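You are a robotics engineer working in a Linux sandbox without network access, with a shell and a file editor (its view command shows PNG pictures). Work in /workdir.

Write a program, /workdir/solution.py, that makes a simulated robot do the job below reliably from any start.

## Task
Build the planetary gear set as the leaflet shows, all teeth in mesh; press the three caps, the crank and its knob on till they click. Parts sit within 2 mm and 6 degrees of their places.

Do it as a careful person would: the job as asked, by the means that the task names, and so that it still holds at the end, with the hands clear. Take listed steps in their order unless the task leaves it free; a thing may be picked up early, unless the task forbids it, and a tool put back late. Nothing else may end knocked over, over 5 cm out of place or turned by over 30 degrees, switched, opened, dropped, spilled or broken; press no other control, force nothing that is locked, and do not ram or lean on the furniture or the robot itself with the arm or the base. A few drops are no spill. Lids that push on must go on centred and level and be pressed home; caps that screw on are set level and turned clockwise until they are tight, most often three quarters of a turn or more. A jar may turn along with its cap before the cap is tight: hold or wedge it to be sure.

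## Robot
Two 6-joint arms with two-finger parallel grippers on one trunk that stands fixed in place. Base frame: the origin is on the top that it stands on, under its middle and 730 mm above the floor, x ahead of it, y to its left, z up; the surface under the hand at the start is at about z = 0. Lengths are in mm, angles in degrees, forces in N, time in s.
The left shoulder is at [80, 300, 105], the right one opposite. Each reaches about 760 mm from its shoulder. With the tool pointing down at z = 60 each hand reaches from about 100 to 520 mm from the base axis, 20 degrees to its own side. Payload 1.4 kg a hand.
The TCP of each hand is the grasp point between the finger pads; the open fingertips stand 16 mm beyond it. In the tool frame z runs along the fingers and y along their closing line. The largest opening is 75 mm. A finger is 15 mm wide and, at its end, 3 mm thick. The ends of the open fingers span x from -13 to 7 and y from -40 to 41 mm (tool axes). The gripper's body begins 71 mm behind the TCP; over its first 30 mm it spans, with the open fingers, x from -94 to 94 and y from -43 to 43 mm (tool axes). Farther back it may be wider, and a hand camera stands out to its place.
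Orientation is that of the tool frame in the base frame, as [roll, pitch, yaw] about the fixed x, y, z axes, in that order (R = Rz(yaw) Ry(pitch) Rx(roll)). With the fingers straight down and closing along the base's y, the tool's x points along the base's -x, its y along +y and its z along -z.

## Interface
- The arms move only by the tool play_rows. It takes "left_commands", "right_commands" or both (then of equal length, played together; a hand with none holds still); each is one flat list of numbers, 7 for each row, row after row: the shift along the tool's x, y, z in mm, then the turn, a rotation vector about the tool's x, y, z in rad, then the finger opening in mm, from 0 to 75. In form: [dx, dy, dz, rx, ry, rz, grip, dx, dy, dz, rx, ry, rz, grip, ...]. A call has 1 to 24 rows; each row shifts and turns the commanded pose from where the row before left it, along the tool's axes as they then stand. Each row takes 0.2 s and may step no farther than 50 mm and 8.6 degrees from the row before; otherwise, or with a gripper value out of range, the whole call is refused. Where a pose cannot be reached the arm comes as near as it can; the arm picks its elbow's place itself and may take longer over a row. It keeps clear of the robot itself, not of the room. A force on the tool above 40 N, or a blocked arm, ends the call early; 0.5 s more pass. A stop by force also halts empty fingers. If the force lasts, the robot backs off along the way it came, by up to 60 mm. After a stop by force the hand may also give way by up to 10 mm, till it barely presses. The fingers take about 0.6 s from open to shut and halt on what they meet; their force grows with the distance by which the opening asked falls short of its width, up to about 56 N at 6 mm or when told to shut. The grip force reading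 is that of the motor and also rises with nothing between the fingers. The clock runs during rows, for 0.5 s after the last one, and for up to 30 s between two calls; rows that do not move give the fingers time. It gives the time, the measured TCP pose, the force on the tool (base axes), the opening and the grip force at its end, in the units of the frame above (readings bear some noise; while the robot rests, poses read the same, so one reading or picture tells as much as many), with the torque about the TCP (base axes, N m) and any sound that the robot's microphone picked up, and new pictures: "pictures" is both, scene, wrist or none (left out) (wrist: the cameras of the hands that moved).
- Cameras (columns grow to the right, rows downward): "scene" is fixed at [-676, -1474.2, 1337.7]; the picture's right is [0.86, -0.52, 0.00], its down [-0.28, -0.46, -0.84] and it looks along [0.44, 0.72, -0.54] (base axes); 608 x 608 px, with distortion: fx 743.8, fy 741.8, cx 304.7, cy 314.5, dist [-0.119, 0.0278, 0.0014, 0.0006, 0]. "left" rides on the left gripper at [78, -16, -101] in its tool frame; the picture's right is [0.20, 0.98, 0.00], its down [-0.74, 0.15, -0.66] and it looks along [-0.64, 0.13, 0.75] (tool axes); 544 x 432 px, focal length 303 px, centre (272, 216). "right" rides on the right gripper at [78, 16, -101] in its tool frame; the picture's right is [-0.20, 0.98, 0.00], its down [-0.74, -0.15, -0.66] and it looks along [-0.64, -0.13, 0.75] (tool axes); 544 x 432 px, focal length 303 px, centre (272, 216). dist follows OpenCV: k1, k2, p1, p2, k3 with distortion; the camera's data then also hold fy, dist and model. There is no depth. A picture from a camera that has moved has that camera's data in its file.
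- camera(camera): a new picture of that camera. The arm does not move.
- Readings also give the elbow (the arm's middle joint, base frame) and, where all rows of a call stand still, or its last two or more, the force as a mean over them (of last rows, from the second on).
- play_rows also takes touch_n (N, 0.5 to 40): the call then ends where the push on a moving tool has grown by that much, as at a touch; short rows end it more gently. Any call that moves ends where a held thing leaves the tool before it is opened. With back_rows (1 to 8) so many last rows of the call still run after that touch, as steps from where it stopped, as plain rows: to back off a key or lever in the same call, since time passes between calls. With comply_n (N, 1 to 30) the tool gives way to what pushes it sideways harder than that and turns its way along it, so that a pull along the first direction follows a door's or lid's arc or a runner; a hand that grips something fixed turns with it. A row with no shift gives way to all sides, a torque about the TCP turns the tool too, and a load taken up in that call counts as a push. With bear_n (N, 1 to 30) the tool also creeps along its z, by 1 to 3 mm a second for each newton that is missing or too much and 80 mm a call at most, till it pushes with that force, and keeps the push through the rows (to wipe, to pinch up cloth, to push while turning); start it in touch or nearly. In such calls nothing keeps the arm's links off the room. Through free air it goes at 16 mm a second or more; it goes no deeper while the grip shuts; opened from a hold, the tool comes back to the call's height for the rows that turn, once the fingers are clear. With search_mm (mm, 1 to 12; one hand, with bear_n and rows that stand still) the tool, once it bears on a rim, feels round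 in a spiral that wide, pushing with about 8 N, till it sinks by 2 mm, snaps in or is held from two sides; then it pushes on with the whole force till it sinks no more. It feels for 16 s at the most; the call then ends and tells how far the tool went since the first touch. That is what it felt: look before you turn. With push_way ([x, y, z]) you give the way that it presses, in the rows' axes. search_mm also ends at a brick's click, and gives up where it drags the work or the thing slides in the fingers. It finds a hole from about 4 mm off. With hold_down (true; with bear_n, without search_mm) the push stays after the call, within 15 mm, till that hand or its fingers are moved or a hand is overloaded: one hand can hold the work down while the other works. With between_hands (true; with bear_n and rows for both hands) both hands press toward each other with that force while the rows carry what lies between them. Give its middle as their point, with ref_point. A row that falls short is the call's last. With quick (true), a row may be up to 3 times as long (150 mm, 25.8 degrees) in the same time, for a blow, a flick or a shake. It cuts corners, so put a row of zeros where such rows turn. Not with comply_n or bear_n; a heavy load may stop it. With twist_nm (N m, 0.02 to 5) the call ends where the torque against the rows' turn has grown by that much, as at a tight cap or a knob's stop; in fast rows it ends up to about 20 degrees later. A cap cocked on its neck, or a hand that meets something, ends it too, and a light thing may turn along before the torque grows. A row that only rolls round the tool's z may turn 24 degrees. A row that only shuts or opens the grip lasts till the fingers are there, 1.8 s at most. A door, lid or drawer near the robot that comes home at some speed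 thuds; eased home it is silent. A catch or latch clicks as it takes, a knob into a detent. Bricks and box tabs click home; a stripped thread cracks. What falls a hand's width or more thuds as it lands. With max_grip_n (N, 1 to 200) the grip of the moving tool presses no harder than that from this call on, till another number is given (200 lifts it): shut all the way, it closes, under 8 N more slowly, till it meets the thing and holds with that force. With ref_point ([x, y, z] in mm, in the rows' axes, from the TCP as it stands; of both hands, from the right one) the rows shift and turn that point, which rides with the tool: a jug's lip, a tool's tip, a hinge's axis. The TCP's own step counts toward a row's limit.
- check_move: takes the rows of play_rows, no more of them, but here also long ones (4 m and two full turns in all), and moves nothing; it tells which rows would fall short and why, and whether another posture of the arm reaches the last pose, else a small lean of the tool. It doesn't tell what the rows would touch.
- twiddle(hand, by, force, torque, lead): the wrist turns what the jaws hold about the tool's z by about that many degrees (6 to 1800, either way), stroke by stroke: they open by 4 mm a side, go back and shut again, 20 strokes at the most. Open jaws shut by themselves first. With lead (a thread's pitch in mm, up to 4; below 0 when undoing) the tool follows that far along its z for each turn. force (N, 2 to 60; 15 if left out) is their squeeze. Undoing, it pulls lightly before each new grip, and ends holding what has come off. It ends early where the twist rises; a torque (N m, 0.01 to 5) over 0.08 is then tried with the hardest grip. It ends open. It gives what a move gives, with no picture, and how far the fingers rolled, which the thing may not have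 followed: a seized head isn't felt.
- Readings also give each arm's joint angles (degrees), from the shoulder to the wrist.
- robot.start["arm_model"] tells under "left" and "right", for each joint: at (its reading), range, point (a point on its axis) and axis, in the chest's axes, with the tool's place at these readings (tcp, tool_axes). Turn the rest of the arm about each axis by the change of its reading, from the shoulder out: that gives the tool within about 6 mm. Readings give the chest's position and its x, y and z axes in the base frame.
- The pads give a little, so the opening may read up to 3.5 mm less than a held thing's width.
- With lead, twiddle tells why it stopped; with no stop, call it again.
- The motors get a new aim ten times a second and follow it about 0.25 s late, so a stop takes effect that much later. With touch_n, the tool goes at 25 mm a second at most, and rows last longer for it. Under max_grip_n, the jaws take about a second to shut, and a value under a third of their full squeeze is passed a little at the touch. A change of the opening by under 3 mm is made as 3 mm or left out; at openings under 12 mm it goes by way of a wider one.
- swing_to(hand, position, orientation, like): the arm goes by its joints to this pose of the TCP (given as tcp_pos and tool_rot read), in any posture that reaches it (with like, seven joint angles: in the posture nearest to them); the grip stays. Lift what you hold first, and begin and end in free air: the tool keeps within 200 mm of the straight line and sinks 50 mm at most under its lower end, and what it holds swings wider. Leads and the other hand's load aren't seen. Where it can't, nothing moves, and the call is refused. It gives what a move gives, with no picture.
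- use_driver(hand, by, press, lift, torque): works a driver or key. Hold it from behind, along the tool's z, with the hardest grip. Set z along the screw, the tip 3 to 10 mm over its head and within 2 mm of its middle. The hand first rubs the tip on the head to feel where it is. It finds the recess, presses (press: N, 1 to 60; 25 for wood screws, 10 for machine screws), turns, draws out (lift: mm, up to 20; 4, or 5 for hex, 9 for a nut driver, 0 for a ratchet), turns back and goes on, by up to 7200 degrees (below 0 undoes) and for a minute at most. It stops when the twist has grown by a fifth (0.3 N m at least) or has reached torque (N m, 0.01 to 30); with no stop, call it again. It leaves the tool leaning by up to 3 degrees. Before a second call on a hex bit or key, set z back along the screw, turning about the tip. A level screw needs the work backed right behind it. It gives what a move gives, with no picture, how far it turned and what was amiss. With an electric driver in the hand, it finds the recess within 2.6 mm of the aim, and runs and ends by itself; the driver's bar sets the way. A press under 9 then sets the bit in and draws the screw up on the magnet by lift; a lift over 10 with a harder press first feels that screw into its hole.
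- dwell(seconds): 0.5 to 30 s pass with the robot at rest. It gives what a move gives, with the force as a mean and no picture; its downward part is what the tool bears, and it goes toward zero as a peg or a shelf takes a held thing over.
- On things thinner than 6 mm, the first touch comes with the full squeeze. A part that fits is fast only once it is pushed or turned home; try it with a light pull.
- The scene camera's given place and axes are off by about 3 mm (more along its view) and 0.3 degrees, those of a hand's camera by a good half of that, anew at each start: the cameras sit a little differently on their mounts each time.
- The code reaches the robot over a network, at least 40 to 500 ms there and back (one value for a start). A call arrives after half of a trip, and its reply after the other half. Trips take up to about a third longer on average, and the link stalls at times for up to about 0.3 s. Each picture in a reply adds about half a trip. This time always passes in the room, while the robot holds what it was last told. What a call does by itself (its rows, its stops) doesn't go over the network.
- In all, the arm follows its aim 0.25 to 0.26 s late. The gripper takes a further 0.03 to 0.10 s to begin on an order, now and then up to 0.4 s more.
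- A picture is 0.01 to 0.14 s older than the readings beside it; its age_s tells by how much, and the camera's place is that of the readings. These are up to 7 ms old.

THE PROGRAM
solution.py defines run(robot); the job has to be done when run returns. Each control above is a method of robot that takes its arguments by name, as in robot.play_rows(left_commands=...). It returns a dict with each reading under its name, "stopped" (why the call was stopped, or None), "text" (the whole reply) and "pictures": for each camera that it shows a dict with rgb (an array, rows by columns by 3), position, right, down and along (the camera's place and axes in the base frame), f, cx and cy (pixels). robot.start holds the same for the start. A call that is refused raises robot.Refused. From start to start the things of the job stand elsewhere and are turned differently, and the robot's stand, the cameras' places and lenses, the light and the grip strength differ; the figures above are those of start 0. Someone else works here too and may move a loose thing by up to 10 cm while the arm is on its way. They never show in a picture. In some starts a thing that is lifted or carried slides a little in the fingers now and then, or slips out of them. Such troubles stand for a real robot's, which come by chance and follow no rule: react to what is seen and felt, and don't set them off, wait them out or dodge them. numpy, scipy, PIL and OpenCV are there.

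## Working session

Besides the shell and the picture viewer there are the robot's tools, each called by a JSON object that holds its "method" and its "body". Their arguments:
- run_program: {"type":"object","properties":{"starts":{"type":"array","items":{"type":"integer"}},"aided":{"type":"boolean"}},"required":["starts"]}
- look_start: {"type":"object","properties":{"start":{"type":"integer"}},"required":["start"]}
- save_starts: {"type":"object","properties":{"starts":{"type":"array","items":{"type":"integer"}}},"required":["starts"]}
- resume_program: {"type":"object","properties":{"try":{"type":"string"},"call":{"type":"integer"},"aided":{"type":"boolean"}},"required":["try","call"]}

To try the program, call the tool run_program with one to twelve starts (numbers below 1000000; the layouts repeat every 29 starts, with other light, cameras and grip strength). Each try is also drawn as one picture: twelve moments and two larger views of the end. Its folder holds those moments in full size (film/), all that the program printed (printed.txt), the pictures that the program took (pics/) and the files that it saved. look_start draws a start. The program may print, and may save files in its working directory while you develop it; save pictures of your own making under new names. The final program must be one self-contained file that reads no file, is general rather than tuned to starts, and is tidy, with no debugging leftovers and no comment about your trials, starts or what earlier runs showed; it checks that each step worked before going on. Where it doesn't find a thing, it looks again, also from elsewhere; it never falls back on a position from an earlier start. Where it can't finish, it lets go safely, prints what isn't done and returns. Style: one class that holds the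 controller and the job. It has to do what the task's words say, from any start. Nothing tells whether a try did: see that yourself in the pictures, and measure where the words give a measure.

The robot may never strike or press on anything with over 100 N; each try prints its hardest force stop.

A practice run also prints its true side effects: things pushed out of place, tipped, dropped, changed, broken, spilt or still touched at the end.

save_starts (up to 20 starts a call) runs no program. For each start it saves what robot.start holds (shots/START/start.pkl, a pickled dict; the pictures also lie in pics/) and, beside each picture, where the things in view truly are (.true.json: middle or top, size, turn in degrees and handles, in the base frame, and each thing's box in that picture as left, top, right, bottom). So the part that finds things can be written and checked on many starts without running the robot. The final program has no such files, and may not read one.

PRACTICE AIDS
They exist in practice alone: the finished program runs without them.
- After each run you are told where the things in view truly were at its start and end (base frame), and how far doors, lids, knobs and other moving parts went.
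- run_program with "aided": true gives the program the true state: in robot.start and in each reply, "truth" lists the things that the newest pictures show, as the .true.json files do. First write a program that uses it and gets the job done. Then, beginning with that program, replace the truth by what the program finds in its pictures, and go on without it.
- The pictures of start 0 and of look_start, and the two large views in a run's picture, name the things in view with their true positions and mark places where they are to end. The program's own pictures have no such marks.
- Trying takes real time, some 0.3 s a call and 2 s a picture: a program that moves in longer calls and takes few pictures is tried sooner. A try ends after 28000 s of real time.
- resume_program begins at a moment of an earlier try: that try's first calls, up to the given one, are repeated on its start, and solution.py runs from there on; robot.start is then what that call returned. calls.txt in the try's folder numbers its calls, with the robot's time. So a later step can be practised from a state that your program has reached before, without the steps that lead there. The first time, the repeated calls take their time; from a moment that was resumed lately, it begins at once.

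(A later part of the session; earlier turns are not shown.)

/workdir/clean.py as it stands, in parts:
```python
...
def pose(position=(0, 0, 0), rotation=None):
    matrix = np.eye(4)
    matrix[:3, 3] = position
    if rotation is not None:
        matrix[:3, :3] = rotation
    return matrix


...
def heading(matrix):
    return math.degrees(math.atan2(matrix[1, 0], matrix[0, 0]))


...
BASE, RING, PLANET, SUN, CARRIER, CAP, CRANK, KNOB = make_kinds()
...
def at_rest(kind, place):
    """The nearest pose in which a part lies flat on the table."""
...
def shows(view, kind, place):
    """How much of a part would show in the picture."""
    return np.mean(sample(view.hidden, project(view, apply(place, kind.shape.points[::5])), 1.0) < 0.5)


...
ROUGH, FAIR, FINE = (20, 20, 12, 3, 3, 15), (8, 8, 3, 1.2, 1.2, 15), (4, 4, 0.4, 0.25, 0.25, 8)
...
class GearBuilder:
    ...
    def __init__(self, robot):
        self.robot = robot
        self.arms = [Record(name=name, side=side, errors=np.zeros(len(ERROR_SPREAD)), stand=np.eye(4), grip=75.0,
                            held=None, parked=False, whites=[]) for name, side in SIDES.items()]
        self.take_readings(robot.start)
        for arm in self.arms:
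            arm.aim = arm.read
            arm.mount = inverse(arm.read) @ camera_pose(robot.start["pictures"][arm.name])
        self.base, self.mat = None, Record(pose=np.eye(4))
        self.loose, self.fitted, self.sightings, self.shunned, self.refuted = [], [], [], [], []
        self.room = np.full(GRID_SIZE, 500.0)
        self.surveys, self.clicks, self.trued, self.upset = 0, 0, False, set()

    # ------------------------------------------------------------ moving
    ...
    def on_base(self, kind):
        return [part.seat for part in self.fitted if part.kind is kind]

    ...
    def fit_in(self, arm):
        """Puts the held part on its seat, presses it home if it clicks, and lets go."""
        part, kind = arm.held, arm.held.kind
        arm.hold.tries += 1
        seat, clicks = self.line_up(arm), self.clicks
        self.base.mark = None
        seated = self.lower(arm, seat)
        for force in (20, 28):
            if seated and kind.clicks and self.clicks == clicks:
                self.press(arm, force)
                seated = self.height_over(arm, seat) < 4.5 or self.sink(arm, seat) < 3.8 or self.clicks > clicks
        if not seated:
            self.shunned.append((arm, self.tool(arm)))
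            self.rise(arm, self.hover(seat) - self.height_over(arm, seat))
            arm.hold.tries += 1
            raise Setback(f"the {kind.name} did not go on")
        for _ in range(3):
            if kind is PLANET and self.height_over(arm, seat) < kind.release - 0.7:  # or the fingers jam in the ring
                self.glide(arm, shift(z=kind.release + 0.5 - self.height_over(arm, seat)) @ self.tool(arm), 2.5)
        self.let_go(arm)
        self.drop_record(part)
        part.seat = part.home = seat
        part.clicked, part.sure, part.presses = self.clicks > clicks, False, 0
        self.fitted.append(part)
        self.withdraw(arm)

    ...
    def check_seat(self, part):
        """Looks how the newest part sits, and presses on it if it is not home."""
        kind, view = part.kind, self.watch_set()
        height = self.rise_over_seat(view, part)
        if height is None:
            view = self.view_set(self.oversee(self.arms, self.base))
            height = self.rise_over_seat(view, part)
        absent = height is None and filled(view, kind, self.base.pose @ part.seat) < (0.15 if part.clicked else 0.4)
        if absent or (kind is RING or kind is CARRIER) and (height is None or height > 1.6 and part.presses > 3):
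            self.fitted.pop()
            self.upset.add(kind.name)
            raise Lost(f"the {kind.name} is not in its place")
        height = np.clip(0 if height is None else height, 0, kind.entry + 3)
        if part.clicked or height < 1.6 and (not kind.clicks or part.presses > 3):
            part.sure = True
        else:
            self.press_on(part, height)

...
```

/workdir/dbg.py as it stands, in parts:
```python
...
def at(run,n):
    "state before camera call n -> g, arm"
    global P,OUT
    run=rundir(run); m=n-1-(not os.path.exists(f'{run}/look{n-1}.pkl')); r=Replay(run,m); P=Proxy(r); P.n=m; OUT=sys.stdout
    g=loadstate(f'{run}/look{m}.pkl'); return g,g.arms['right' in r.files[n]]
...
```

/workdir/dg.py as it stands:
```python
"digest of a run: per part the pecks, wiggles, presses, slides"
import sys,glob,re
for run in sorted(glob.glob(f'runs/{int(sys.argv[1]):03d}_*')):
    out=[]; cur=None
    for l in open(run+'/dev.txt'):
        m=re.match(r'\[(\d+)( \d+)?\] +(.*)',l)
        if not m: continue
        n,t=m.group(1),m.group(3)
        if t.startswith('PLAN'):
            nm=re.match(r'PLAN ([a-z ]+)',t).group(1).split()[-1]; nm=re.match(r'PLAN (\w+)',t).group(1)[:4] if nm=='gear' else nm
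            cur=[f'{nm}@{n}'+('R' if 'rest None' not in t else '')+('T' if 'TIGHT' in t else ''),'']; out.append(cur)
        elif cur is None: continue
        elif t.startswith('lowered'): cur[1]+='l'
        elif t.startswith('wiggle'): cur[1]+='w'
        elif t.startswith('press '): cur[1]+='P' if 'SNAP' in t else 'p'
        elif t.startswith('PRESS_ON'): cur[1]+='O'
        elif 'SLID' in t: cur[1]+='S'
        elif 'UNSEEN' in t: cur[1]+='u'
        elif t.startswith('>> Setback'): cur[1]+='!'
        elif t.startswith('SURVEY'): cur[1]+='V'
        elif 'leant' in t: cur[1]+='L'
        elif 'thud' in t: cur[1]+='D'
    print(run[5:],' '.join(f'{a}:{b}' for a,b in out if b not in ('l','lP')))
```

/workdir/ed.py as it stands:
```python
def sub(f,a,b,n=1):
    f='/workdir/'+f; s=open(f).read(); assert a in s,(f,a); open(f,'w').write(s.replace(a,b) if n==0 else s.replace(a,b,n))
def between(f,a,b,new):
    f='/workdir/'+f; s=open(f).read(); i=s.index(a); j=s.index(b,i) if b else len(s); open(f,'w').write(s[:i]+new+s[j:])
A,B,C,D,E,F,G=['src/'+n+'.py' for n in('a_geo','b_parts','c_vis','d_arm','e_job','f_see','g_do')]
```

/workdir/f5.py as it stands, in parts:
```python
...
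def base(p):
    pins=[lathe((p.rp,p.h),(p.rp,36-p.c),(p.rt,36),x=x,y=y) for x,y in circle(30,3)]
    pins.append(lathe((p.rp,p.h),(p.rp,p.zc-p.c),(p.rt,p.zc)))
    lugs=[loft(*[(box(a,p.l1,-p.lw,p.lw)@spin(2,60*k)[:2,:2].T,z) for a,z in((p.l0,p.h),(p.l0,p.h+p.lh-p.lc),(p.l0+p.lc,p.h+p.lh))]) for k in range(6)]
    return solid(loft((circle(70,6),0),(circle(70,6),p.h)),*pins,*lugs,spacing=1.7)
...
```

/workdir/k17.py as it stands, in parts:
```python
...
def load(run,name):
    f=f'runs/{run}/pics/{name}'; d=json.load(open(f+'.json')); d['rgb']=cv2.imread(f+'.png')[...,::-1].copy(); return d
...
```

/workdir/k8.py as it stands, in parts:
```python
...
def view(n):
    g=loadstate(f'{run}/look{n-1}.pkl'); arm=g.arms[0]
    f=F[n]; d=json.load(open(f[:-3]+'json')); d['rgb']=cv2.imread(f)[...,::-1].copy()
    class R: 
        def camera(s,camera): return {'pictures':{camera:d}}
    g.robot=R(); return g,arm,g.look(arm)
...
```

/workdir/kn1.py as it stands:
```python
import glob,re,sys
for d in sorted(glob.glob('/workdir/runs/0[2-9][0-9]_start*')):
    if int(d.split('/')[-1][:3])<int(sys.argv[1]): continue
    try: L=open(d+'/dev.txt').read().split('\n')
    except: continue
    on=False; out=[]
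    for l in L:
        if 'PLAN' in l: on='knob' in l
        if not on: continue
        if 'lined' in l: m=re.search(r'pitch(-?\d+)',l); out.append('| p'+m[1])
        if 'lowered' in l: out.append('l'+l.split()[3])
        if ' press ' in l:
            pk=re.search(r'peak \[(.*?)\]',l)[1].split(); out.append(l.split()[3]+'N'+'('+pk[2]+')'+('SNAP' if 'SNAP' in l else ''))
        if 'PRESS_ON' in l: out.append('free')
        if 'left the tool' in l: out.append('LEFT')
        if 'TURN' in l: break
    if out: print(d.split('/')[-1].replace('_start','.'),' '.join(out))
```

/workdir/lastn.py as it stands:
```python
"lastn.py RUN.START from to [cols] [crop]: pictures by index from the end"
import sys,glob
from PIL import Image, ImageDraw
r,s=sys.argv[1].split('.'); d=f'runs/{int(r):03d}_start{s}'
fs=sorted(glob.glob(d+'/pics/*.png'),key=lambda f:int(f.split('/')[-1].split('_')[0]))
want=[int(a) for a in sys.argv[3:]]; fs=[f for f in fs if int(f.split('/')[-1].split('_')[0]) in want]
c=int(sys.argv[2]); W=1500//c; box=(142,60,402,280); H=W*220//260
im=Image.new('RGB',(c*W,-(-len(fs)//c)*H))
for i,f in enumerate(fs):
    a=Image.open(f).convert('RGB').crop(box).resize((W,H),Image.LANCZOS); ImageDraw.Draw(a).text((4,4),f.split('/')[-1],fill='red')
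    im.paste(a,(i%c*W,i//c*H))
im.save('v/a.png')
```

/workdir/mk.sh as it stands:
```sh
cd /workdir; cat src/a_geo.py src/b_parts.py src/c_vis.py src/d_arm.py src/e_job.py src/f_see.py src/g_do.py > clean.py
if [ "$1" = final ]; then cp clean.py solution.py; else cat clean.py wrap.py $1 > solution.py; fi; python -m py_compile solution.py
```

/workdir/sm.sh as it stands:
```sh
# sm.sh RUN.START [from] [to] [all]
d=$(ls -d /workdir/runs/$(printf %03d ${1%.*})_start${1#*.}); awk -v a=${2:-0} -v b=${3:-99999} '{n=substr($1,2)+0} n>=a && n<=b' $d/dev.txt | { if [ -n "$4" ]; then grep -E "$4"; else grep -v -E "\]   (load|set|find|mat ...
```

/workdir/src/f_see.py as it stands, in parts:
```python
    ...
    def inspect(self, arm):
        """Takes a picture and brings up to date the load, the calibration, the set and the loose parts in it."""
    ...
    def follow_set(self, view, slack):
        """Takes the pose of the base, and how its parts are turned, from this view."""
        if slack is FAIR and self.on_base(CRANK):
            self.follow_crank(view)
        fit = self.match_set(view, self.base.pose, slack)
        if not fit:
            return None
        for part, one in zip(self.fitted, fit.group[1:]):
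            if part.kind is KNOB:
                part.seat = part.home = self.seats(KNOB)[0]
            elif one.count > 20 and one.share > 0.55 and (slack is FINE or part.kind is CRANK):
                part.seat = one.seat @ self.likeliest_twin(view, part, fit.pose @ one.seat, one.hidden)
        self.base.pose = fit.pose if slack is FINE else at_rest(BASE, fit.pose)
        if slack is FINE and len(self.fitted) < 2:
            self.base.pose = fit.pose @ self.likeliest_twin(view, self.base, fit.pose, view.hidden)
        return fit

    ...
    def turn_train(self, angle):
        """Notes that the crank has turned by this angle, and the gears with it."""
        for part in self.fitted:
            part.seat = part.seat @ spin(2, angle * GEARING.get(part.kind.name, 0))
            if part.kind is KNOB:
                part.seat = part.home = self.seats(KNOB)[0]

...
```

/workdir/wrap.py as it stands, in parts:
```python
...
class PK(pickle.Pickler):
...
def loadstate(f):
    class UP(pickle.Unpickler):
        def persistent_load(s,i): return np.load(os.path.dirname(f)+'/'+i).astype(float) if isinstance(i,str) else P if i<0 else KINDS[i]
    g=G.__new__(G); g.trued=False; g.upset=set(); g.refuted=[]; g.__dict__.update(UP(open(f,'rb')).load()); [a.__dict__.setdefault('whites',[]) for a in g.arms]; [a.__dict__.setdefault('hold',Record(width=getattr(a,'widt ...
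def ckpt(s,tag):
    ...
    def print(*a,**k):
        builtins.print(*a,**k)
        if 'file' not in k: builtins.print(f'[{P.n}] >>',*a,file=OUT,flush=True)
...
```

```bash
cd /workdir && cat > k22.py <<'E'
from k17 import *
from multiprocessing import Pool
def job(a):
    run,ns=a; res=[]
    for n in ns:
        g,arm=at(run,n); dbg.OUT=open('/dev/null','w')
        v=g.inspect(arm); s=g.fitted[9]; res.append(f"{heading(s.seat):.1f}({shows(v,CRANK,g.base.pose@s.seat):.2f})")
    return f"{run} home {heading(s.home):.1f} "+' '.join(res)
if __name__=='__main__':
    print('\n'.join(Pool(2).map(job,pickle.load(open('ck.pkl','rb')),1)))
E
python k22.py; python lastn.py 49.134 5 606 611 614 619 622 626 721 725 744 748
```

```text
43.92 home 1.1 0.5(0.95) 1.1(0.68) 0.9(0.60)
43.93 home 0.5 1.0(1.00) 0.2(0.60) 0.0(0.62)
43.94 home 120.5 120.3(0.99) 121.1(0.46) 121.1(0.53) 121.0(0.54)
43.95 home -2.6 -2.8(0.93) -2.0(0.40) -2.6(0.52) -2.4(0.53)
43.96 home -116.6 -116.4(0.93) -116.8(0.57) -116.6(0.56) -116.7(0.55)
43.97 home 120.9 121.6(1.00) 121.1(0.44) 121.1(0.54) 121.0(0.54) 120.9(0.53)
43.98 home -1.0 -0.9(1.00) -0.3(0.62) -0.5(0.60)
43.99 home -2.1 -2.7(1.00) -2.6(0.46) -2.6(0.54) -2.7(0.51)
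44.100 home -121.5 -121.3(1.00) -119.6(0.67) -119.6(0.58)
44.101 home 0.6 1.2(0.92) 0.7(0.60) 0.5(0.64)
44.102 home -1.5 -1.1(1.00) -1.0(0.25) -0.9(0.26) -1.0(0.22)
44.103 home 0.1 -0.3(1.00) -0.5(0.65) -0.8(0.60) -0.2(0.60)
44.104 home -7.4 -8.3(1.00) -7.6(0.23) -7.9(0.42) -7.9(0.42) -8.0(0.42)
44.105 home -117.1 -117.4(0.81) -118.1(0.40) -117.7(0.50)
44.106 home 121.3 121.0(1.00) 121.9(0.53) 121.8(0.55)
44.107 home 0.4 0.3(1.00) 3.2(0.55) 0.8(0.58) 0.5(0.58)
46.108 home 121.5 121.5(1.00) 121.6(0.65) 121.9(0.62) 121.6(0.60)
46.109 home -118.9 -118.5(1.00) -118.0(0.46) -118.3(0.55) -118.6(0.55)
46.110 home 4.0 3.6(1.00) 3.1(0.66) 3.3(0.60)
46.111 home -2.3 -2.7(1.00) -2.7(0.46) -2.6(0.54) -3.0(0.56) -3.0(0.61)
46.112 home -115.8 -116.0(1.00) -115.2(0.40) -116.5(0.35) -116.2(0.33)
46.113 home -116.3 -115.6(1.00) -115.5(0.68) -115.0(0.66) -115.1(0.61)
46.114 home 1.9 2.0(0.99) 3.2(0.52) 4.6(0.52)
46.115 home -125.4 -124.8(1.00) -125.0(0.68) -124.7(0.62) -124.6(0.62)
47.116 home 0.8 1.4(0.93) 2.4(0.50) 0.6(0.52)
47.117 home 119.2 119.2(1.00) 120.1(0.61) 120.2(0.60)
47.118 home 0.1 0.2(0.86) -0.3(0.20) 0.0(0.21)
47.119 home 1.2 1.4(1.00) 1.0(0.67) 0.7(0.61)
47.120 home 5.5 5.7(1.00) 5.4(0.80) 5.6(0.67)
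47.121 home 0.5 1.0(0.82) 1.3(0.69) 0.8(0.61)
47.122 home 118.7 119.3(1.00) 118.7(0.66) 118.4(0.63)
47.123 home -113.6 -113.8(1.00) -113.5(0.64) -113.9(0.60)
50.133 home -120.5 -120.2(1.00) -119.1(0.60) -119.3(0.60) -119.6(0.60)
50.134 home -119.3 -119.8(0.77) -120.7(0.43) -120.4(0.50)
50.139 home -110.0 -110.1(1.00) -108.1(0.60) -110.1(0.55)
```

View /workdir/v/a.png

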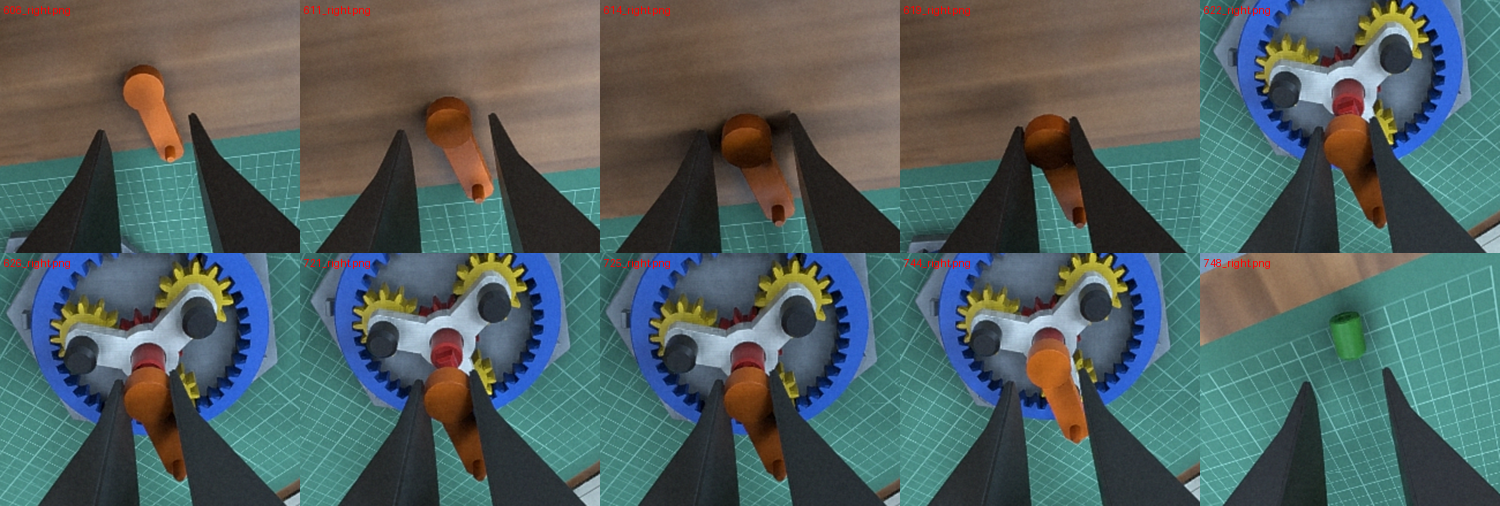

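```bash
cd /workdir && python - <<'E'
exec(open('ed.py').read())
sub(E,'''        self.surveys, self.clicks, self.trued, self.upset = 0, 0, False, set()
''','''        self.surveys, self.clicks, self.upset = 0, 0, set()
        self.crank_known, self.trued = False, False
''')
sub(F,'''        """Takes the pose of the base, and how its parts are turned, from this view."""
''','''        """Takes the pose of the base, and how its parts are turned, from this view.

        The hand that brings the knob hides most of the crank, so its angle is kept from the last clear view.
        """
''')
sub(F,'''            elif one.count > 20 and one.share > 0.55 and (slack is FINE or part.kind is CRANK):
''','''            elif one.count > 20 and one.share > 0.55 and (not self.crank_known if part.kind is CRANK else fine):
''')
sub(F,'''        if slack is FAIR and self.on_base(CRANK):
''','''        fine = slack is FINE
        if not fine and self.on_base(CRANK):
''')
sub(F,'''        self.base.pose = fit.pose if slack is FINE else at_rest(BASE, fit.pose)
        if slack is FINE and len(self.fitted) < 2:
''','''        self.base.pose = fit.pose if fine else at_rest(BASE, fit.pose)
        if fine and len(self.fitted) < 2:
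''')
sub(F,'''        """Notes that the crank has turned by this angle, and the gears with it."""
''','''        """Notes that the crank has turned by this angle, and the gears with it."""
        self.crank_known = False
''')
sub(G,'''        self.base.mark = None
        seated =''','''        self.base.mark, self.crank_known = None, False
        seated =''')
sub(G,'''            part.sure = True
''','''            part.sure, self.crank_known = True, kind is CRANK
''')
sub('wrap.py','g.trued=False;','g.trued=False; g.crank_known=False;')
E
sh mk.sh; python lint.py; for r in 38 41 43 44 46 47 50; do python dg.py $r; done | grep -o -E "^0[0-9_a-z]+|crank@[0-9]+R?T?:[a-zA-Z!]+" | tr '\n' ' ' | sed 's/ 0/\n0/g' | grep "ll"
```

```text
unused def __init__
no self tool
no self joints_to_read
no self ways_out
no self outlook
no self margins
no self calibrate_mount
no self follow_part
2030 lines
041_start90 crank@521:llpP
043_start96 crank@519:u crank@529:llllP
046_start108 crank@527:llP
046_start109 crank@484:lllpP
046_start112 crank@542:lllpP
047_start123 crank@619:lllP
```

```bash
cd /workdir && for x in "43.96 529 590" "46.109 484 545" "46.112 542 600" "47.123 619 680"; do set -- $x; echo == $1; W=200 sh sm.sh $1 $2 $3 "PLAN crank \(|load|set |lined|lowered|SEAT crank -?[0-9]" | sed 's/\] *set (.*) .* \[/] set [/' | awk '/SEAT/{n++} n<2' | head -14; done
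```

```text
== 43.96
[529 713] PLAN crank (310.7,-130.6 h17.5) right (308,-131,18 yaw8 pitch5) 
[546 732]   load [-0.09  0.32  0.47 -0.17  1.68 -0.34] 0.98/40  
[550 741]   load [ 0.66  0.07 -0.29  0.03 -1.47 -0.53] 0.68/28  
[550 741] set [29.4, -75.3, -78.2, -17.0, -26.3, 119.7] 
[555 746] set [29.5, -75.8, -78.1, -17.0, -26.1, 119.9] 
[563 754] set [29.4, -75.8, -78.0, -17.0, -26.6, 119.7] 
[565 757]   lined (0.0,0.0,42.0 h-116.6) (384,-11,68 yaw-5 pitch5) [ 0.34 -0.06  8.91  0.05 -0.14  0.09]
[567 759]   lowered 7.3 [ 0.29 -0.06  7.3   0.15 -0.34 -0.21]
[572 764]   lowered 7.7 [-0.65  0.9   7.67  0.24 -0.25  0.  ]
[585 777]   lowered 7.5 [ 1.65  0.63  7.51  0.49 -0.77  0.01]
== 46.109
[484 670] set [-170.0, 163.3, -42.1, -74.7, -117.3, 119.4] 
[484 670] PLAN crank (213.8,-35.2 h-37.2) left (213,-34,18 yaw-47 pitch-0) 
[506 698]   load [-0.    0.32  0.15 -0.03  1.24 -0.25] 1.00/49  
[509 704]   load [ 0.29  0.19 -0.11  0.14 -0.02  0.45] 0.92/45  
[509 704] set [-170.1, 164.0, -44.8, -74.7, -118.8, 120.2] 
[514 709] set [-170.3, 163.9, -45.0, -74.7, -118.8, 120.2] 
[522 716] set [-170.4, 163.9, -45.0, -74.7, -118.9, 120.2] 
[533 727]   lined (0.0,0.0,42.0 h-118.9) (355,7,70 yaw-12 pitch2) [ 0.18  0.3  10.67 -0.05 -0.09 -0.14]
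[535 729]   lowered 7.6 [ 0.75 -0.05  7.6  -0.43 -0.41  0.04]
[542 736]   lowered 7.7 [ 0.48 -0.64  7.7  -0.31 -0.33 -0.06]
== 46.112
[542 723] PLAN crank (222.6,-3.9 h14.9) left (220,-4,18 yaw5 pitch5) 
[562 755]   load [-0.47  0.14 -0.15  0.31  0.94  0.27] 1.00/46  
[565 762]   load [ 0.44  0.05  0.35 -0.15  2.73  0.05] 0.94/45  
[565 762] set [-21.4, 101.8, -50.6, 101.4, 64.3, -119.9] 
[572 769] set [-21.0, 102.0, -50.6, 101.5, 64.2, -119.7] 
[582 777]   lined (0.0,0.0,42.0 h-115.8) (396,25,68 yaw-35 pitch9) [ 0.08  0.15  9.31  0.12  0.08 -0.08]
[583 779]   lowered 8.4 [ 1.14 -1.12  8.38 -0.29 -0.47 -0.09]
[587 782]   lowered 8.4 [ 1.23  0.67  8.37 -0.25 -0.25  0.1 ]
[591 787]   lowered 2.8 [-0.06  0.6   2.8  -0.11 -0.23  0.02]
== 47.123
[619 804] PLAN crank (291.7,12.7 h-135.0) left (294,14,18 yaw-145 pitch5) 
[638 836]   load [ 0.58  0.12  0.16 -0.16  1.02 -0.23] 1.00/50  
[641 843]   load [ 0.04  0.18 -0.16 -0.01  0.54  0.22] 0.92/47  
[641 843] set [28.0, 98.6, -170.1, 8.6, 66.3, 0.2] 
[647 848] set [28.0, 98.6, -170.1, 8.6, 66.4, 0.1] 
[655 856]   lined (0.0,0.0,42.0 h-113.6) (437,207,69 yaw-33 pitch7) [-0.25  0.18  9.76  0.19  0.2  -0.1 ]
[657 858]   lowered 8.4 [ 1.21  0.02  8.4  -0.1  -0.6   0.11]
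[661 862]   lowered 8.1 [ 0.77  0.22  8.15 -0.02 -0.52 -0.09]
[668 869]   lowered 2.9 [-0.23  0.33  2.91  0.07 -0.1   0.  ]
[676 879] set [27.9, 98.4, -170.0, 8.6, 65.8, 0.3, -113.7] 
[676 879] SEAT crank 0.6 True
```

{"method": "run_program", "body": {"starts": [162,168,140,141,142,143,144,145]}}

```text
start 162: the program ran to its end; ended at 1019 s after 715 calls; force stops 0; side effects: none; picture: runs/051_start162/film.png
truly, at the start (base frame, mm): gear base middle [446.0, 44.0, 18.0], turned -81.0 degrees; ring gear middle [445.0, 251.0, 6.0], turned 91.0 degrees; planet gear middle [572.0, -220.0, 6.0], turned 44.0 degrees; planet gear middle [296.0, -183.0, 6.0], turned -105.0 degrees; planet gear middle [346.0, -118.0, 6.0], turned 102.0 degrees; sun gear middle [256.0, -20.0, 21.0], turned 137.0 degrees; planet carrier middle [265.0, 211.0, 4.0], turned 34.0 degrees; pin cap middle [327.0, 31.0, 6.0], turned 118.0 degrees; pin cap middle [377.0, -253.0, 6.0], turned -38.0 degrees; pin cap middle [156.0, 197.0, 6.0], turned 138.0 degrees; crank arm middle [434.0, -220.0, 9.0], turned -85.0 degrees; crank knob middle [205.0, -13.0, 7.0], turned -41.0 degrees; vise head middle [390.0, -305.0, 23.0], turned -98.0 degrees; square stem middle [485.0, -330.0, 60.0], turned -90.0 degrees; brass sleeve middle [400.0, -375.0, 18.0], turned -82.0 degrees; rotary crank middle [317.0, -319.0, 12.0], turned -80.0 degrees
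truly, at the end (base frame, mm): gear base middle [446.0, 49.0, 18.0], turned -80.0 degrees; ring gear middle [445.0, 48.0, 15.0], turned 112.0 degrees; planet gear middle [426.0, 71.0, 15.0], turned -90.0 degrees; planet gear middle [435.0, 20.0, 15.0], turned 88.0 degrees; planet gear middle [475.0, 54.0, 15.0], turned 87.0 degrees; sun gear middle [446.0, 49.0, 30.0], turned -21.0 degrees; planet carrier middle [441.0, 54.0, 25.0], turned 39.0 degrees; pin cap middle [426.0, 72.0, 36.0], turned 57.0 degrees; pin cap middle [475.0, 54.0, 36.0], turned 151.0 degrees; pin cap middle [435.0, 21.0, 36.0], turned -7.0 degrees; crank arm middle [429.0, 55.0, 52.0], turned 159.0 degrees; crank knob middle [410.0, 63.0, 63.0], turned 108.0 degrees; knurled nut middle [320.0, -400.0, 7.0], turned 90.0 degrees; jaw shaft middle [305.0, -530.0, 24.0], turned 90.0 degrees; rotary crank middle [317.0, -319.0, 12.0], turned -80.0 degrees; brass sleeve middle [400.0, -375.0, 18.0], turned -82.0 degrees
Setback: something is in the way of the right hand.
Setback: the planet gear cannot be fitted as it is held.
The gear set is built.

start 168: the program ran to its end; ended at 926 s after 729 calls; force stops 0; side effects: none; picture: runs/051_start168/film.png
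truly, at the start (base frame, mm): gear base middle [437.0, 33.0, 18.0], turned 157.0 degrees; ring gear middle [440.0, 240.0, 6.0], turned 21.0 degrees; planet gear middle [304.0, -100.0, 6.0], turned -163.0 degrees; planet gear middle [460.0, -196.0, 6.0], turned -86.0 degrees; planet gear middle [272.0, 29.0, 6.0], turned 173.0 degrees; sun gear middle [270.0, -33.0, 21.0], turned 4.0 degrees; planet carrier middle [265.0, 194.0, 4.0], turned 167.0 degrees; pin cap middle [323.0, -4.0, 6.0], turned 169.0 degrees; pin cap middle [321.0, 67.0, 6.0], turned 70.0 degrees; pin cap middle [218.0, 12.0, 6.0], turned 144.0 degrees; crank arm middle [342.0, -223.0, 9.0], turned -44.0 degrees; crank knob middle [329.0, 121.0, 7.0], turned 77.0 degrees; vise head middle [390.0, -305.0, 23.0], turned -98.0 degrees; square stem middle [485.0, -330.0, 60.0], turned -90.0 degrees; brass sleeve middle [400.0, -375.0, 18.0], turned -82.0 degrees; rotary crank middle [317.0, -319.0, 12.0], turned -80.0 degrees
truly, at the end (base frame, mm): gear base middle [439.0, 36.0, 18.0], turned 156.0 degrees; ring gear middle [440.0, 36.0, 15.0], turned 78.0 degrees; planet gear middle [428.0, 9.0, 15.0], turned -156.0 degrees; planet gear middle [421.0, 60.0, 15.0], turned -98.0 degrees; planet gear middle [469.0, 40.0, 15.0], turned 114.0 degrees; sun gear middle [439.0, 36.0, 30.0], turned 36.0 degrees; planet carrier middle [435.0, 42.0, 25.0], turned 36.0 degrees; pin cap middle [469.0, 39.0, 36.0], turned -89.0 degrees; pin cap middle [422.0, 60.0, 36.0], turned 70.0 degrees; pin cap middle [427.0, 9.0, 36.0], turned 12.0 degrees; crank arm middle [454.0, 47.0, 52.0], turned 36.0 degrees; crank knob middle [470.0, 58.0, 63.0], turned -55.0 degrees; knurled nut middle [320.0, -400.0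, 7.0], turned 90.0 degrees; jaw shaft middle [305.0, -530.0, 24.0], turned 90.0 degrees; rotary crank middle [317.0, -319.0, 12.0], turned -80.0 degrees; brass sleeve middle [400.0, -375.0, 18.0], turned -82.0 degrees
Setback: the ring gear slipped out of the fingers.
Setback: the planet gear cannot be fitted as it is held.
The gear set is built.

start 140: the program ran to its end; ended at 846 s after 636 calls; force stops 0; side effects: none; picture: runs/051_start140/film.png
truly, at the start (base frame, mm): gear base middle [416.0, -50.0, 18.0], turned 158.0 degrees; ring gear middle [421.0, 189.0, 6.0], turned -95.0 degrees; planet gear middle [362.0, -177.0, 6.0], turned 178.0 degrees; planet gear middle [376.0, 83.0, 6.0], turned 14.0 degrees; planet gear middle [482.0, -259.0, 6.0], turned -22.0 degrees; sun gear middle [199.0, -178.0, 21.0], turned -157.0 degrees; planet carrier middle [306.0, 120.0, 4.0], turned -94.0 degrees; pin cap middle [231.0, 186.0, 6.0], turned -103.0 degrees; pin cap middle [216.0, -240.0, 6.0], turned 55.0 degrees; pin cap middle [301.0, -181.0, 6.0], turned 108.0 degrees; crank arm middle [378.0, -280.0, 9.0], turned -85.0 degrees; crank knob middle [214.0, 110.0, 7.0], turned -59.0 degrees; vise head middle [390.0, -355.0, 23.0], turned -98.0 degrees; square stem middle [485.0, -380.0, 60.0], turned -90.0 degrees; rotary crank middle [317.0, -369.0, 12.0], turned -80.0 degrees; brass sleeve middle [400.0, -425.0, 18.0], turned -82.0 degrees
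truly, at the end (base frame, mm): gear base middle [417.0, -52.0, 18.0], turned 158.0 degrees; ring gear middle [417.0, -53.0, 15.0], turned 10.0 degrees; planet gear middle [398.0, -29.0, 15.0], turned -124.0 degrees; planet gear middle [407.0, -80.0, 15.0], turned 115.0 degrees; planet gear middle [447.0, -48.0, 15.0], turned -36.0 degrees; sun gear middle [417.0, -52.0, 30.0], turned -110.0 degrees; planet carrier middle [424.0, -51.0, 25.0], turned -81.0 degrees; pin cap middle [447.0, -48.0, 36.0], turned -126.0 degrees; pin cap middle [406.0, -80.0, 36.0], turned -50.0 degrees; pin cap middle [399.0, -29.0, 36.0], turned -151.0 degrees; crank arm middle [400.0, -46.0, 52.0], turned 160.0 degrees; crank knob middle [382.0, -39.0, 63.0], turned -118.0 degrees; knurled nut middle [320.0, -450.0, 7.0], turned 90.0 degrees; rotary crank middle [317.0, -369.0, 12.0], turned -80.0 degrees; brass sleeve middle [400.0, -425.0, 18.0], turned -82.0 degrees; vise head middle [390.0, -355.0, 23.0], turned -98.0 degrees
The gear set is built.

start 141: the program ran to its end; ended at 867 s after 657 calls; force stops 0; side effects: none; picture: runs/051_start141/film.png
truly, at the start (base frame, mm): gear base middle [389.0, 21.0, 18.0], turned 0.0 degrees; ring gear middle [406.0, 187.0, 6.0], turned -167.0 degrees; planet gear middle [437.0, -267.0, 6.0], turned 19.0 degrees; planet gear middle [253.0, 2.0, 6.0], turned 169.0 degrees; planet gear middle [175.0, -214.0, 6.0], turned 41.0 degrees; sun gear middle [280.0, -158.0, 21.0], turned -41.0 degrees; planet carrier middle [159.0, 32.0, 4.0], turned 103.0 degrees; pin cap middle [367.0, -239.0, 6.0], turned -59.0 degrees; pin cap middle [235.0, 195.0, 6.0], turned -177.0 degrees; pin cap middle [196.0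, 166.0, 6.0], turned 173.0 degrees; crank arm middle [436.0, -155.0, 9.0], turned 169.0 degrees; crank knob middle [296.0, -266.0, 7.0], turned 20.0 degrees; square stem middle [435.0, -380.0, 60.0], turned -90.0 degrees; vise head middle [340.0, -355.0, 23.0], turned -98.0 degrees; brass sleeve middle [350.0, -425.0, 18.0], turned -82.0 degrees; rotary crank middle [267.0, -369.0, 12.0], turned -80.0 degrees
truly, at the end (base frame, mm): gear base middle [390.0, 21.0, 18.0], turned 0.0 degrees; ring gear middle [390.0, 21.0, 15.0], turned -128.0 degrees; planet gear middle [390.0, 51.0, 15.0], turned -159.0 degrees; planet gear middle [364.0, 5.0, 15.0], turned -42.0 degrees; planet gear middle [416.0, 6.0, 15.0], turned 48.0 degrees; sun gear middle [391.0, 21.0, 30.0], turned -151.0 degrees; planet carrier middle [390.0, 28.0, 25.0], turned -1.0 degrees; pin cap middle [364.0, 6.0, 36.0], turned 87.0 degrees; pin cap middle [416.0, 6.0, 36.0], turned -95.0 degrees; pin cap middle [390.0, 51.0, 36.0], turned -151.0 degrees; crank arm middle [381.0, 36.0, 52.0], turned 120.0 degrees; crank knob middle [371.0, 54.0, 63.0], turned -179.0 degrees; knurled nut middle [270.0, -450.0, 7.0], turned 90.0 degrees; rotary crank middle [267.0, -369.0, 12.0], turned -80.0 degrees; brass sleeve middle [350.0, -425.0, 18.0], turned -82.0 degrees; vise head middle [340.0, -355.0, 23.0], turned -98.0 degrees
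The gear set is built.

start 142: the program ran to its end; ended at 803 s after 619 calls; force stops 0; side effects: none; picture: runs/051_start142/film.png
truly, at the start (base frame, mm): gear base middle [391.0, 128.0, 18.0], turned -74.0 degrees; ring gear middle [458.0, 309.0, 6.0], turned -165.0 degrees; planet gear middle [248.0, 120.0, 6.0], turned -25.0 degrees; planet gear middle [350.0, -31.0, 6.0], turned -114.0 degrees; planet gear middle [434.0, -112.0, 6.0], turned 84.0 degrees; sun gear middle [360.0, -136.0, 21.0], turned 149.0 degrees; planet carrier middle [241.0, 222.0, 4.0], turned 118.0 degrees; pin cap middle [513.0, 127.0, 6.0], turned 89.0 degrees; pin cap middle [288.0, -46.0, 6.0], turned -13.0 degrees; pin cap middle [410.0, 8.0, 6.0], turned 87.0 degrees; crank arm middle [232.0, 40.0, 9.0], turned 116.0 degrees; crank knob middle [165.0, 64.0, 7.0], turned -151.0 degrees; brass sleeve middle [400.0, -275.0, 18.0], turned -82.0 degrees; square stem middle [485.0, -230.0, 60.0], turned -90.0 degrees; vise head middle [390.0, -205.0, 23.0], turned -98.0 degrees; rotary crank middle [317.0, -219.0, 12.0], turned -80.0 degrees
truly, at the end (base frame, mm): gear base middle [392.0, 127.0, 18.0], turned -74.0 degrees; ring gear middle [393.0, 127.0, 15.0], turned -162.0 degrees; planet gear middle [385.0, 97.0, 15.0], turned 154.0 degrees; planet gear middle [421.0, 135.0, 15.0], turned -176.0 degrees; planet gear middle [370.0, 147.0, 15.0], turned -27.0 degrees; sun gear middle [392.0, 126.0, 30.0], turned -164.0 degrees; planet carrier middle [399.0, 128.0, 25.0], turned -75.0 degrees; pin cap middle [385.0, 97.0, 36.0], turned 77.0 degrees; pin cap middle [421.0, 135.0, 36.0], turned -85.0 degrees; pin cap middle [371.0, 147.0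, 36.0], turned -65.0 degrees; crank arm middle [397.0, 109.0, 52.0], turned -74.0 degrees; crank knob middle [403.0, 90.0, 63.0], turned -120.0 degrees; jaw shaft middle [305.0, -430.0, 24.0], turned 90.0 degrees; knurled nut middle [320.0, -300.0, 7.0], turned 90.0 degrees; bobbin rest middle [322.0, -618.0, 23.0], turned -93.0 degrees; vise pedestal middle [420.0, -420.0, 16.0], turned -90.0 degrees
Setback: the planet gear cannot be fitted as it is held.
The gear set is built.

start 143: the program ran to its end; ended at 922 s after 679 calls; force stops 0; side effects: none; picture: runs/051_start143/film.png
truly, at the start (base frame, mm): gear base middle [400.0, 147.0, 18.0], turned -178.0 degrees; ring gear middle [367.0, 353.0, 6.0], turned -112.0 degrees; planet gear middle [391.0, 26.0, 6.0], turned -156.0 degrees; planet gear middle [275.0, 25.0, 6.0], turned -96.0 degrees; planet gear middle [447.0, -74.0, 6.0], turned -9.0 degrees; sun gear middle [504.0, 83.0, 21.0], turned -85.0 degrees; planet carrier middle [249.0, 216.0, 4.0], turned 110.0 degrees; pin cap middle [144.0, 24.0, 6.0], turned 24.0 degrees; pin cap middle [510.0, 180.0, 6.0], turned 151.0 degrees; crank arm middle [197.0, 68.0, 9.0], turned -2.0 degrees; crank knob middle [213.0, -46.0, 7.0], turned 42.0 degrees; brass sleeve middle [400.0, -275.0, 18.0], turned -82.0 degrees; square stem middle [485.0, -230.0, 60.0], turned -90.0 degrees; vise head middle [390.0, -205.0, 23.0], turned -98.0 degrees; knurled nut middle [320.0, -300.0, 7.0], turned 90.0 degrees; vise pedestal middle [420.0, -420.0, 16.0], turned -90.0 degrees
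truly, at the end (base frame, mm): gear base middle [448.0, 245.0, 18.0], turned -150.0 degrees; ring gear middle [448.0, 246.0, 15.0], turned -18.0 degrees; planet gear middle [464.0, 220.0, 15.0], turned 79.0 degrees; planet gear middle [463.0, 272.0, 15.0], turned -100.0 degrees; planet gear middle [418.0, 245.0, 15.0], turned 18.0 degrees; sun gear middle [448.0, 245.0, 30.0], turned 178.0 degrees; planet carrier middle [452.0, 252.0, 25.0], turned -31.0 degrees; pin cap middle [463.0, 271.0, 36.0], turned 84.0 degrees; pin cap middle [418.0, 245.0, 36.0], turned -144.0 degrees; pin cap middle [463.0, 219.0, 36.0], turned 156.0 degrees; crank arm middle [449.0, 263.0, 52.0], turned 89.0 degrees; crank knob middle [449.0, 283.0, 63.0], turned 135.0 degrees; jaw shaft middle [305.0, -430.0, 24.0], turned 90.0 degrees; knurled nut middle [320.0, -300.0, 7.0], turned 90.0 degrees; vise pedestal middle [420.0, -420.0, 16.0], turned -90.0 degrees; brass sleeve middle [400.0, -275.0, 18.0], turned -82.0 degrees
Setback: the set is not to be seen.
The gear set is built.

start 144: the program ran to its end; ended at 1127 s after 678 calls; force stops 0; side effects: none; picture: runs/051_start144/film.png
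truly, at the start (base frame, mm): gear base middle [389.0, 11.0, 18.0], turned -87.0 degrees; ring gear middle [456.0, 167.0, 6.0], turned -114.0 degrees; planet gear middle [327.0, -146.0, 6.0], turned 174.0 degrees; planet gear middle [252.0, -234.0, 6.0], turned -168.0 degrees; planet gear middle [232.0, 168.0, 6.0], turned 39.0 degrees; sun gear middle [152.0, -47.0, 21.0], turned -58.0 degrees; planet carrier middle [305.0, 264.0, 4.0], turned 26.0 degrees; pin cap middle [507.0, 38.0, 6.0], turned 19.0 degrees; pin cap middle [214.0, -44.0, 6.0], turned -139.0 degrees; pin cap middle [379.0, -222.0, 6.0], turned 27.0 degrees; crank arm middle [490.0, -132.0, 9.0], turned -30.0 degrees; crank knob middle [344.0, 151.0, 7.0], turned 162.0 degrees; vise head middle [390.0, -305.0, 23.0], turned -98.0 degrees; square stem middle [485.0, -330.0, 60.0], turned -90.0 degrees; brass sleeve middle [400.0, -375.0, 18.0], turned -82.0 degrees; rotary crank middle [317.0, -319.0, 12.0], turned -80.0 degrees
truly, at the end (base frame, mm): gear base middle [387.0, 12.0, 18.0], turned -86.0 degrees; ring gear middle [387.0, 12.0, 15.0], turned -135.0 degrees; planet gear middle [370.0, 37.0, 15.0], turned -127.0 degrees; planet gear middle [417.0, 14.0, 15.0], turned -128.0 degrees; planet gear middle [374.0, -15.0, 15.0], turned -129.0 degrees; sun gear middle [388.0, 12.0, 30.0], turned 3.0 degrees; planet carrier middle [385.0, 5.0, 25.0], turned 155.0 degrees; pin cap middle [417.0, 14.0, 36.0], turned -137.0 degrees; pin cap middle [374.0, -15.0, 36.0], turned -45.0 degrees; pin cap middle [371.0, 37.0, 36.0], turned -176.0 degrees; crank arm middle [389.0, -6.0, 52.0], turned -87.0 degrees; crank knob middle [390.0, -26.0, 63.0], turned -43.0 degrees; knurled nut middle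 [320.0, -400.0, 7.0], turned 90.0 degrees; jaw shaft middle [305.0, -530.0, 24.0], turned 90.0 degrees; rotary crank middle [317.0, -319.0, 12.0], turned -80.0 degrees; brass sleeve middle [400.0, -375.0, 18.0], turned -82.0 degrees
The gear set is built.

start 145: the program ran to its end; ended at 726 s after 566 calls; force stops 0; side effects: none; picture: runs/051_start145/film.png
truly, at the start (base frame, mm): gear base middle [166.0, 110.0, 18.0], turned -43.0 degrees; ring gear middle [448.0, 400.0, 6.0], turned 81.0 degrees; planet gear middle [404.0, 248.0, 6.0], turned -71.0 degrees; planet gear middle [329.0, -91.0, 6.0], turned -19.0 degrees; planet gear middle [464.0, 277.0, 6.0], turned -161.0 degrees; sun gear middle [507.0, -82.0, 21.0], turned 120.0 degrees; planet carrier middle [257.0, 332.0, 4.0], turned -72.0 degrees; pin cap middle [231.0, 245.0, 6.0], turned -162.0 degrees; pin cap middle [430.0, 191.0, 6.0], turned -122.0 degrees; pin cap middle [351.0, 293.0, 6.0], turned -155.0 degrees; crank arm middle [399.0, -36.0, 9.0], turned 104.0 degrees; crank knob middle [382.0, 175.0, 7.0], turned -12.0 degrees; brass sleeve middle [400.0, -275.0, 18.0], turned -82.0 degrees; vise head middle [390.0, -205.0, 23.0], turned -98.0 degrees; knurled nut middle [320.0, -300.0, 7.0], turned 90.0 degrees; rotary crank middle [317.0, -219.0, 12.0], turned -80.0 degrees
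truly, at the end (base frame, mm): gear base middle [163.0, 108.0, 18.0], turned -42.0 degrees; ring gear middle [163.0, 108.0, 15.0], turned 170.0 degrees; planet gear middle [182.0, 130.0, 15.0], turned -84.0 degrees; planet gear middle [172.0, 79.0, 15.0], turned 38.0 degrees; planet gear middle [133.0, 113.0, 15.0], turned 97.0 degrees; sun gear middle [162.0, 108.0, 30.0], turned -12.0 degrees; planet carrier middle [167.0, 113.0, 25.0], turned -42.0 degrees; pin cap middle [172.0, 79.0, 36.0], turned -124.0 degrees; pin cap middle [133.0, 114.0, 36.0], turned 173.0 degrees; pin cap middle [182.0, 130.0, 36.0], turned -131.0 degrees; crank arm middle [166.0, 125.0, 52.0], turned 78.0 degrees; crank knob middle [170.0, 145.0, 63.0], turned 78.0 degrees; jaw shaft middle [305.0, -430.0, 24.0], turned 90.0 degrees; knurled nut middle [320.0, -300.0, 7.0], turned 90.0 degrees; vise pedestal middle [420.0, -420.0, 16.0], turned -90.0 degrees; bobbin rest middle [322.0, -618.0, 23.0], turned -93.0 degrees
The gear set is built.
```

```bash
cd /workdir && python dg.py 51; python kn1.py 51; n=$(grep -n "not to be seen" runs/051_start143/dev.txt | head -1 | cut -d: -f1); sed -n "$((n-22)),$((n+4))p" runs/051_start143/dev.txt | grep -v -E "  (mat|load) " | cut -c1-150; echo; n=$(grep -n "in the way" runs/051_start162/dev.txt | head -1 | cut -d: -f1); sed -n "$((n-9)),$((n+4))p" runs/051_start162/dev.txt | grep -v -E "  (mat|load) " | cut -c1-220
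```

```text
051_start140 ring@54:Sl plan@148:lwl crank@466:u knob@517:lppOP
051_start141 sun@226:ll carrier@290:ul crank@470R: crank@508:lpP knob@561:lppOP
051_start142 plan@184:! sun@257:ll crank@499:lpP knob@548:lpP
051_start143 plan@103:ll crank@494:lpP knob@541:!VlpP
051_start144 ring@54:Sl plan@103:lwl crank@487:lpP knob@551R: knob@581:lppOP
051_start145 ring@54:Sl crank@428:lllP
051_start162 plan@101:ll plan@152:u plan@203:! plan@219:! crank@552R: knob@646:lpP
051_start168 ring@54:S!V ring@127:Sl plan@183:lll plan@282:!
051.140 | p-63 l0.7 20N(-10.5) 28N(-12.) free 30N(-14.1)SNAP
051.141 | p-58 l0.5 20N(-8.) 28N(-9.4) free 30N(-12.9)SNAP
051.142 | p-60 l0.3 20N(-8.4) 28N(-11.9)SNAP
051.143 | p-69 l0.9 20N(-9.) 28N(-12.1)SNAP
051.144 | p-60 l0.3 20N(-10.1) 28N(-14.1) free 30N(-11.9)SNAP
051.145 | p-60 l1.7 20N(-7.9)SNAP
051.162 | p-59 l0.5 20N(-10.1) 28N(-13.3)SNAP
051.168 | p-60 l1.8 20N(-0.9)SNAP
[530 674]   lowered 2.6 [-0.17 -0.09  2.61 -0.08  0.04 -0.14]
[534 680]   press 20 F [0.79, -1.05, 19.31] peak [ 0.6  1.1 -3.7] after [-0.6 -0.6 -0.2 -0.2  0.  -0.2] 
[535 684]       [] 14 z 57.3 F [-0.3, -0.9, 26.5] o 18.6  heard: snap
[537 686]   press 28 F [0.22, -1.24, 26.74] peak [-0.5  2.1 -6.8] after [ 0.8  0.6 -1.   0.1 -0.1  0. ] SNAP
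[541 690]   set (397.6,159.8,0.3 h34.1 t0.2) 0.98/143 0.84/384 0.72/66 0.95/20 0.71/67 0.89/33 0.95/84 0.00/0 0.89/64 0.79/57 0.94/109 [70.3, -133.7, 
[541 690] SEAT crank 0.6 True
[541 690] PLAN crank knob (222.2,-33.8,7.5 h-45.9 t90.0) left (209,-47,17 yaw44 pitch20)  rest None cpu 53
[544 699]   find (222.4,-32.2,7.5 h-45.9 t90.0) True  [ 0.1 -0.1]
[550 705]   find (223.1,-31.9,7.5 h-45.7 t90.0) True  [ 0.26 -0.26]
[555 710]   find* (223.1,-31.9,7.5 h-45.7 t90.0) True [ 0.26 -0.26]
[565 734] OVERSEE left (401,166,94 yaw60 pitch-10)
[567 736]   set (393.6,152.0,0.0 h24.8 t0.0) None [70.0, -133.7, -14.0, 16.1, -88.8, -121.3, 0.6] 
[567] >> Setback: the set is not to be seen.

[198 286]   lowered 8.4 [-0.35  0.25  8.42  0.04  0.04 -0.04]
[203 290]   set (435.2,51.7,-0.1 h10.7 t0.2) 0.95/71 0.88/371 0.86/152 0.92/148 [39.5, 13.3, -136.1] 
[203 290] SEAT planet gear 0.3 False
[203 290] PLAN planet gear (565.1,-213.6,0.0 h45.4 t0.0) right (560,-217,18 yaw30 pitch25)  rest None cpu 22
[209 308]   find (563.5,-213.1,0.0 h44.7 t0.0) True  
[215 313]   find (563.4,-213.1,0.0 h44.7 t0.0) True  
[219] >> Setback: something is in the way of the right hand.
[219 318] PLAN planet gear (563.4,-213.1,0.0 h44.7 t0.0) right (558,-210,18 yaw-30 pitch25)  rest None cpu 23
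[223 326]   find (563.1,-213.8,0.0 h44.7 t0.0) True  
```

```bash
cd /workdir && python - <<'E'
import pickle,numpy as np
for run,h,a,b in (('051_start143','left',556,566),('051_start162','right',212,222)):
    L=pickle.load(open(f'runs/{run}/log.pkl','rb'))
    for n in range(a,b):
        r=L[n]
        if r['_name']=='play_rows':
            extra=[l for l in r['text'].split('\n') if l.strip() and not l.startswith(('left','right','chest','clock','stops so far'))]
            print(n,len(r['_args'][h+'_commands'])//7,r[h+'_tcp_pos'],r[h+'_wrist_force'],r[h+'_moment'],np.round(r[h+'_joint angles']),extra)
    print()
E
python pic.py 3 0.9 51.143 541 562 567 51.162 209 215 223
```

```text
556 1 [199.1, -58.9, 24.3] [0.4, -2.0, 0.7] [0.05, 0.01, 0.02] [ 70.  29.   0.  90.  66. 106. 113.] []
557 6 [199.1, -56.3, 66.1] [1.4, -0.6, -0.1] [-0.03, -0.01, 0.0] [ 70.  27.   0.  84.  75. 106. 112.] []
560 24 [317.2, 29.3, 67.7] [5.1, -2.5, 1.1] [0.09, 0.02, 0.0] [27. 36.  0. 84. 78. 58. 81.] []
561 18 [436.4, 164.0, 127.8] [-3.2, -4.8, 7.9] [0.58, -0.01, 0.02] [-5. 42.  0. 86. 80. 18. 57.] []
564 24 [403.9, 151.1, 96.9] [3.7, -0.8, -0.2] [-0.04, 0.04, 0.02] [12. 28.  0. 80. 76. 77. 69.] []
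565 1 [405.1, 151.9, 97.4] [-1.4, 1.2, -0.9] [-0.05, -0.02, -0.01] [12. 28.  0. 79. 76. 78. 69.] []

212 2 [571.2, -220.0, 40.9] [3.8, 0.2, 1.8] [-0.02, 0.05, 0.01] [  8.  42.   0.  67.  44.  81. -21.] []
213 1 [570.2, -219.0, 34.6] [4.2, 0.1, 1.2] [-0.01, 0.05, 0.01] [  8.  43.   0.  68.  44.  81. -21.] []
216 2 [571.0, -218.8, 26.7] [-4.8, -0.8, 0.1] [0.04, -0.16, 0.05] [  8.  43.   0.  70.  42.  81. -21.] []
217 1 [571.1, -218.2, 26.5] [-2.1, -0.3, 2.4] [0.01, -0.05, 0.05] [  8.  43.   0.  70.  42.  81. -21.] []
218 1 [571.5, -219.0, 26.4] [-2.0, -0.6, 2.0] [0.15, -0.11, 0.08] [  8.  43.   0.  70.  42.  81. -21.] []
219 3 [570.6, -217.8, 31.2] [-6.0, -1.9, -1.2] [0.02, -0.05, 0.05] [  8.  43.   0.  68.  43.  81. -21.] []
220 4 [569.4, -219.3, 55.7] [-6.1, -1.2, -2.5] [0.01, -0.06, -0.02] [  8.  42.   0.  64.  48.  81. -21.] []
221 21 [568.8, -213.2, 67.8] [-7.8, -2.4, -2.1] [0.03, -0.01, 0.03] [ 12.  46.   0.  54.  59. 107.  39.] []
```

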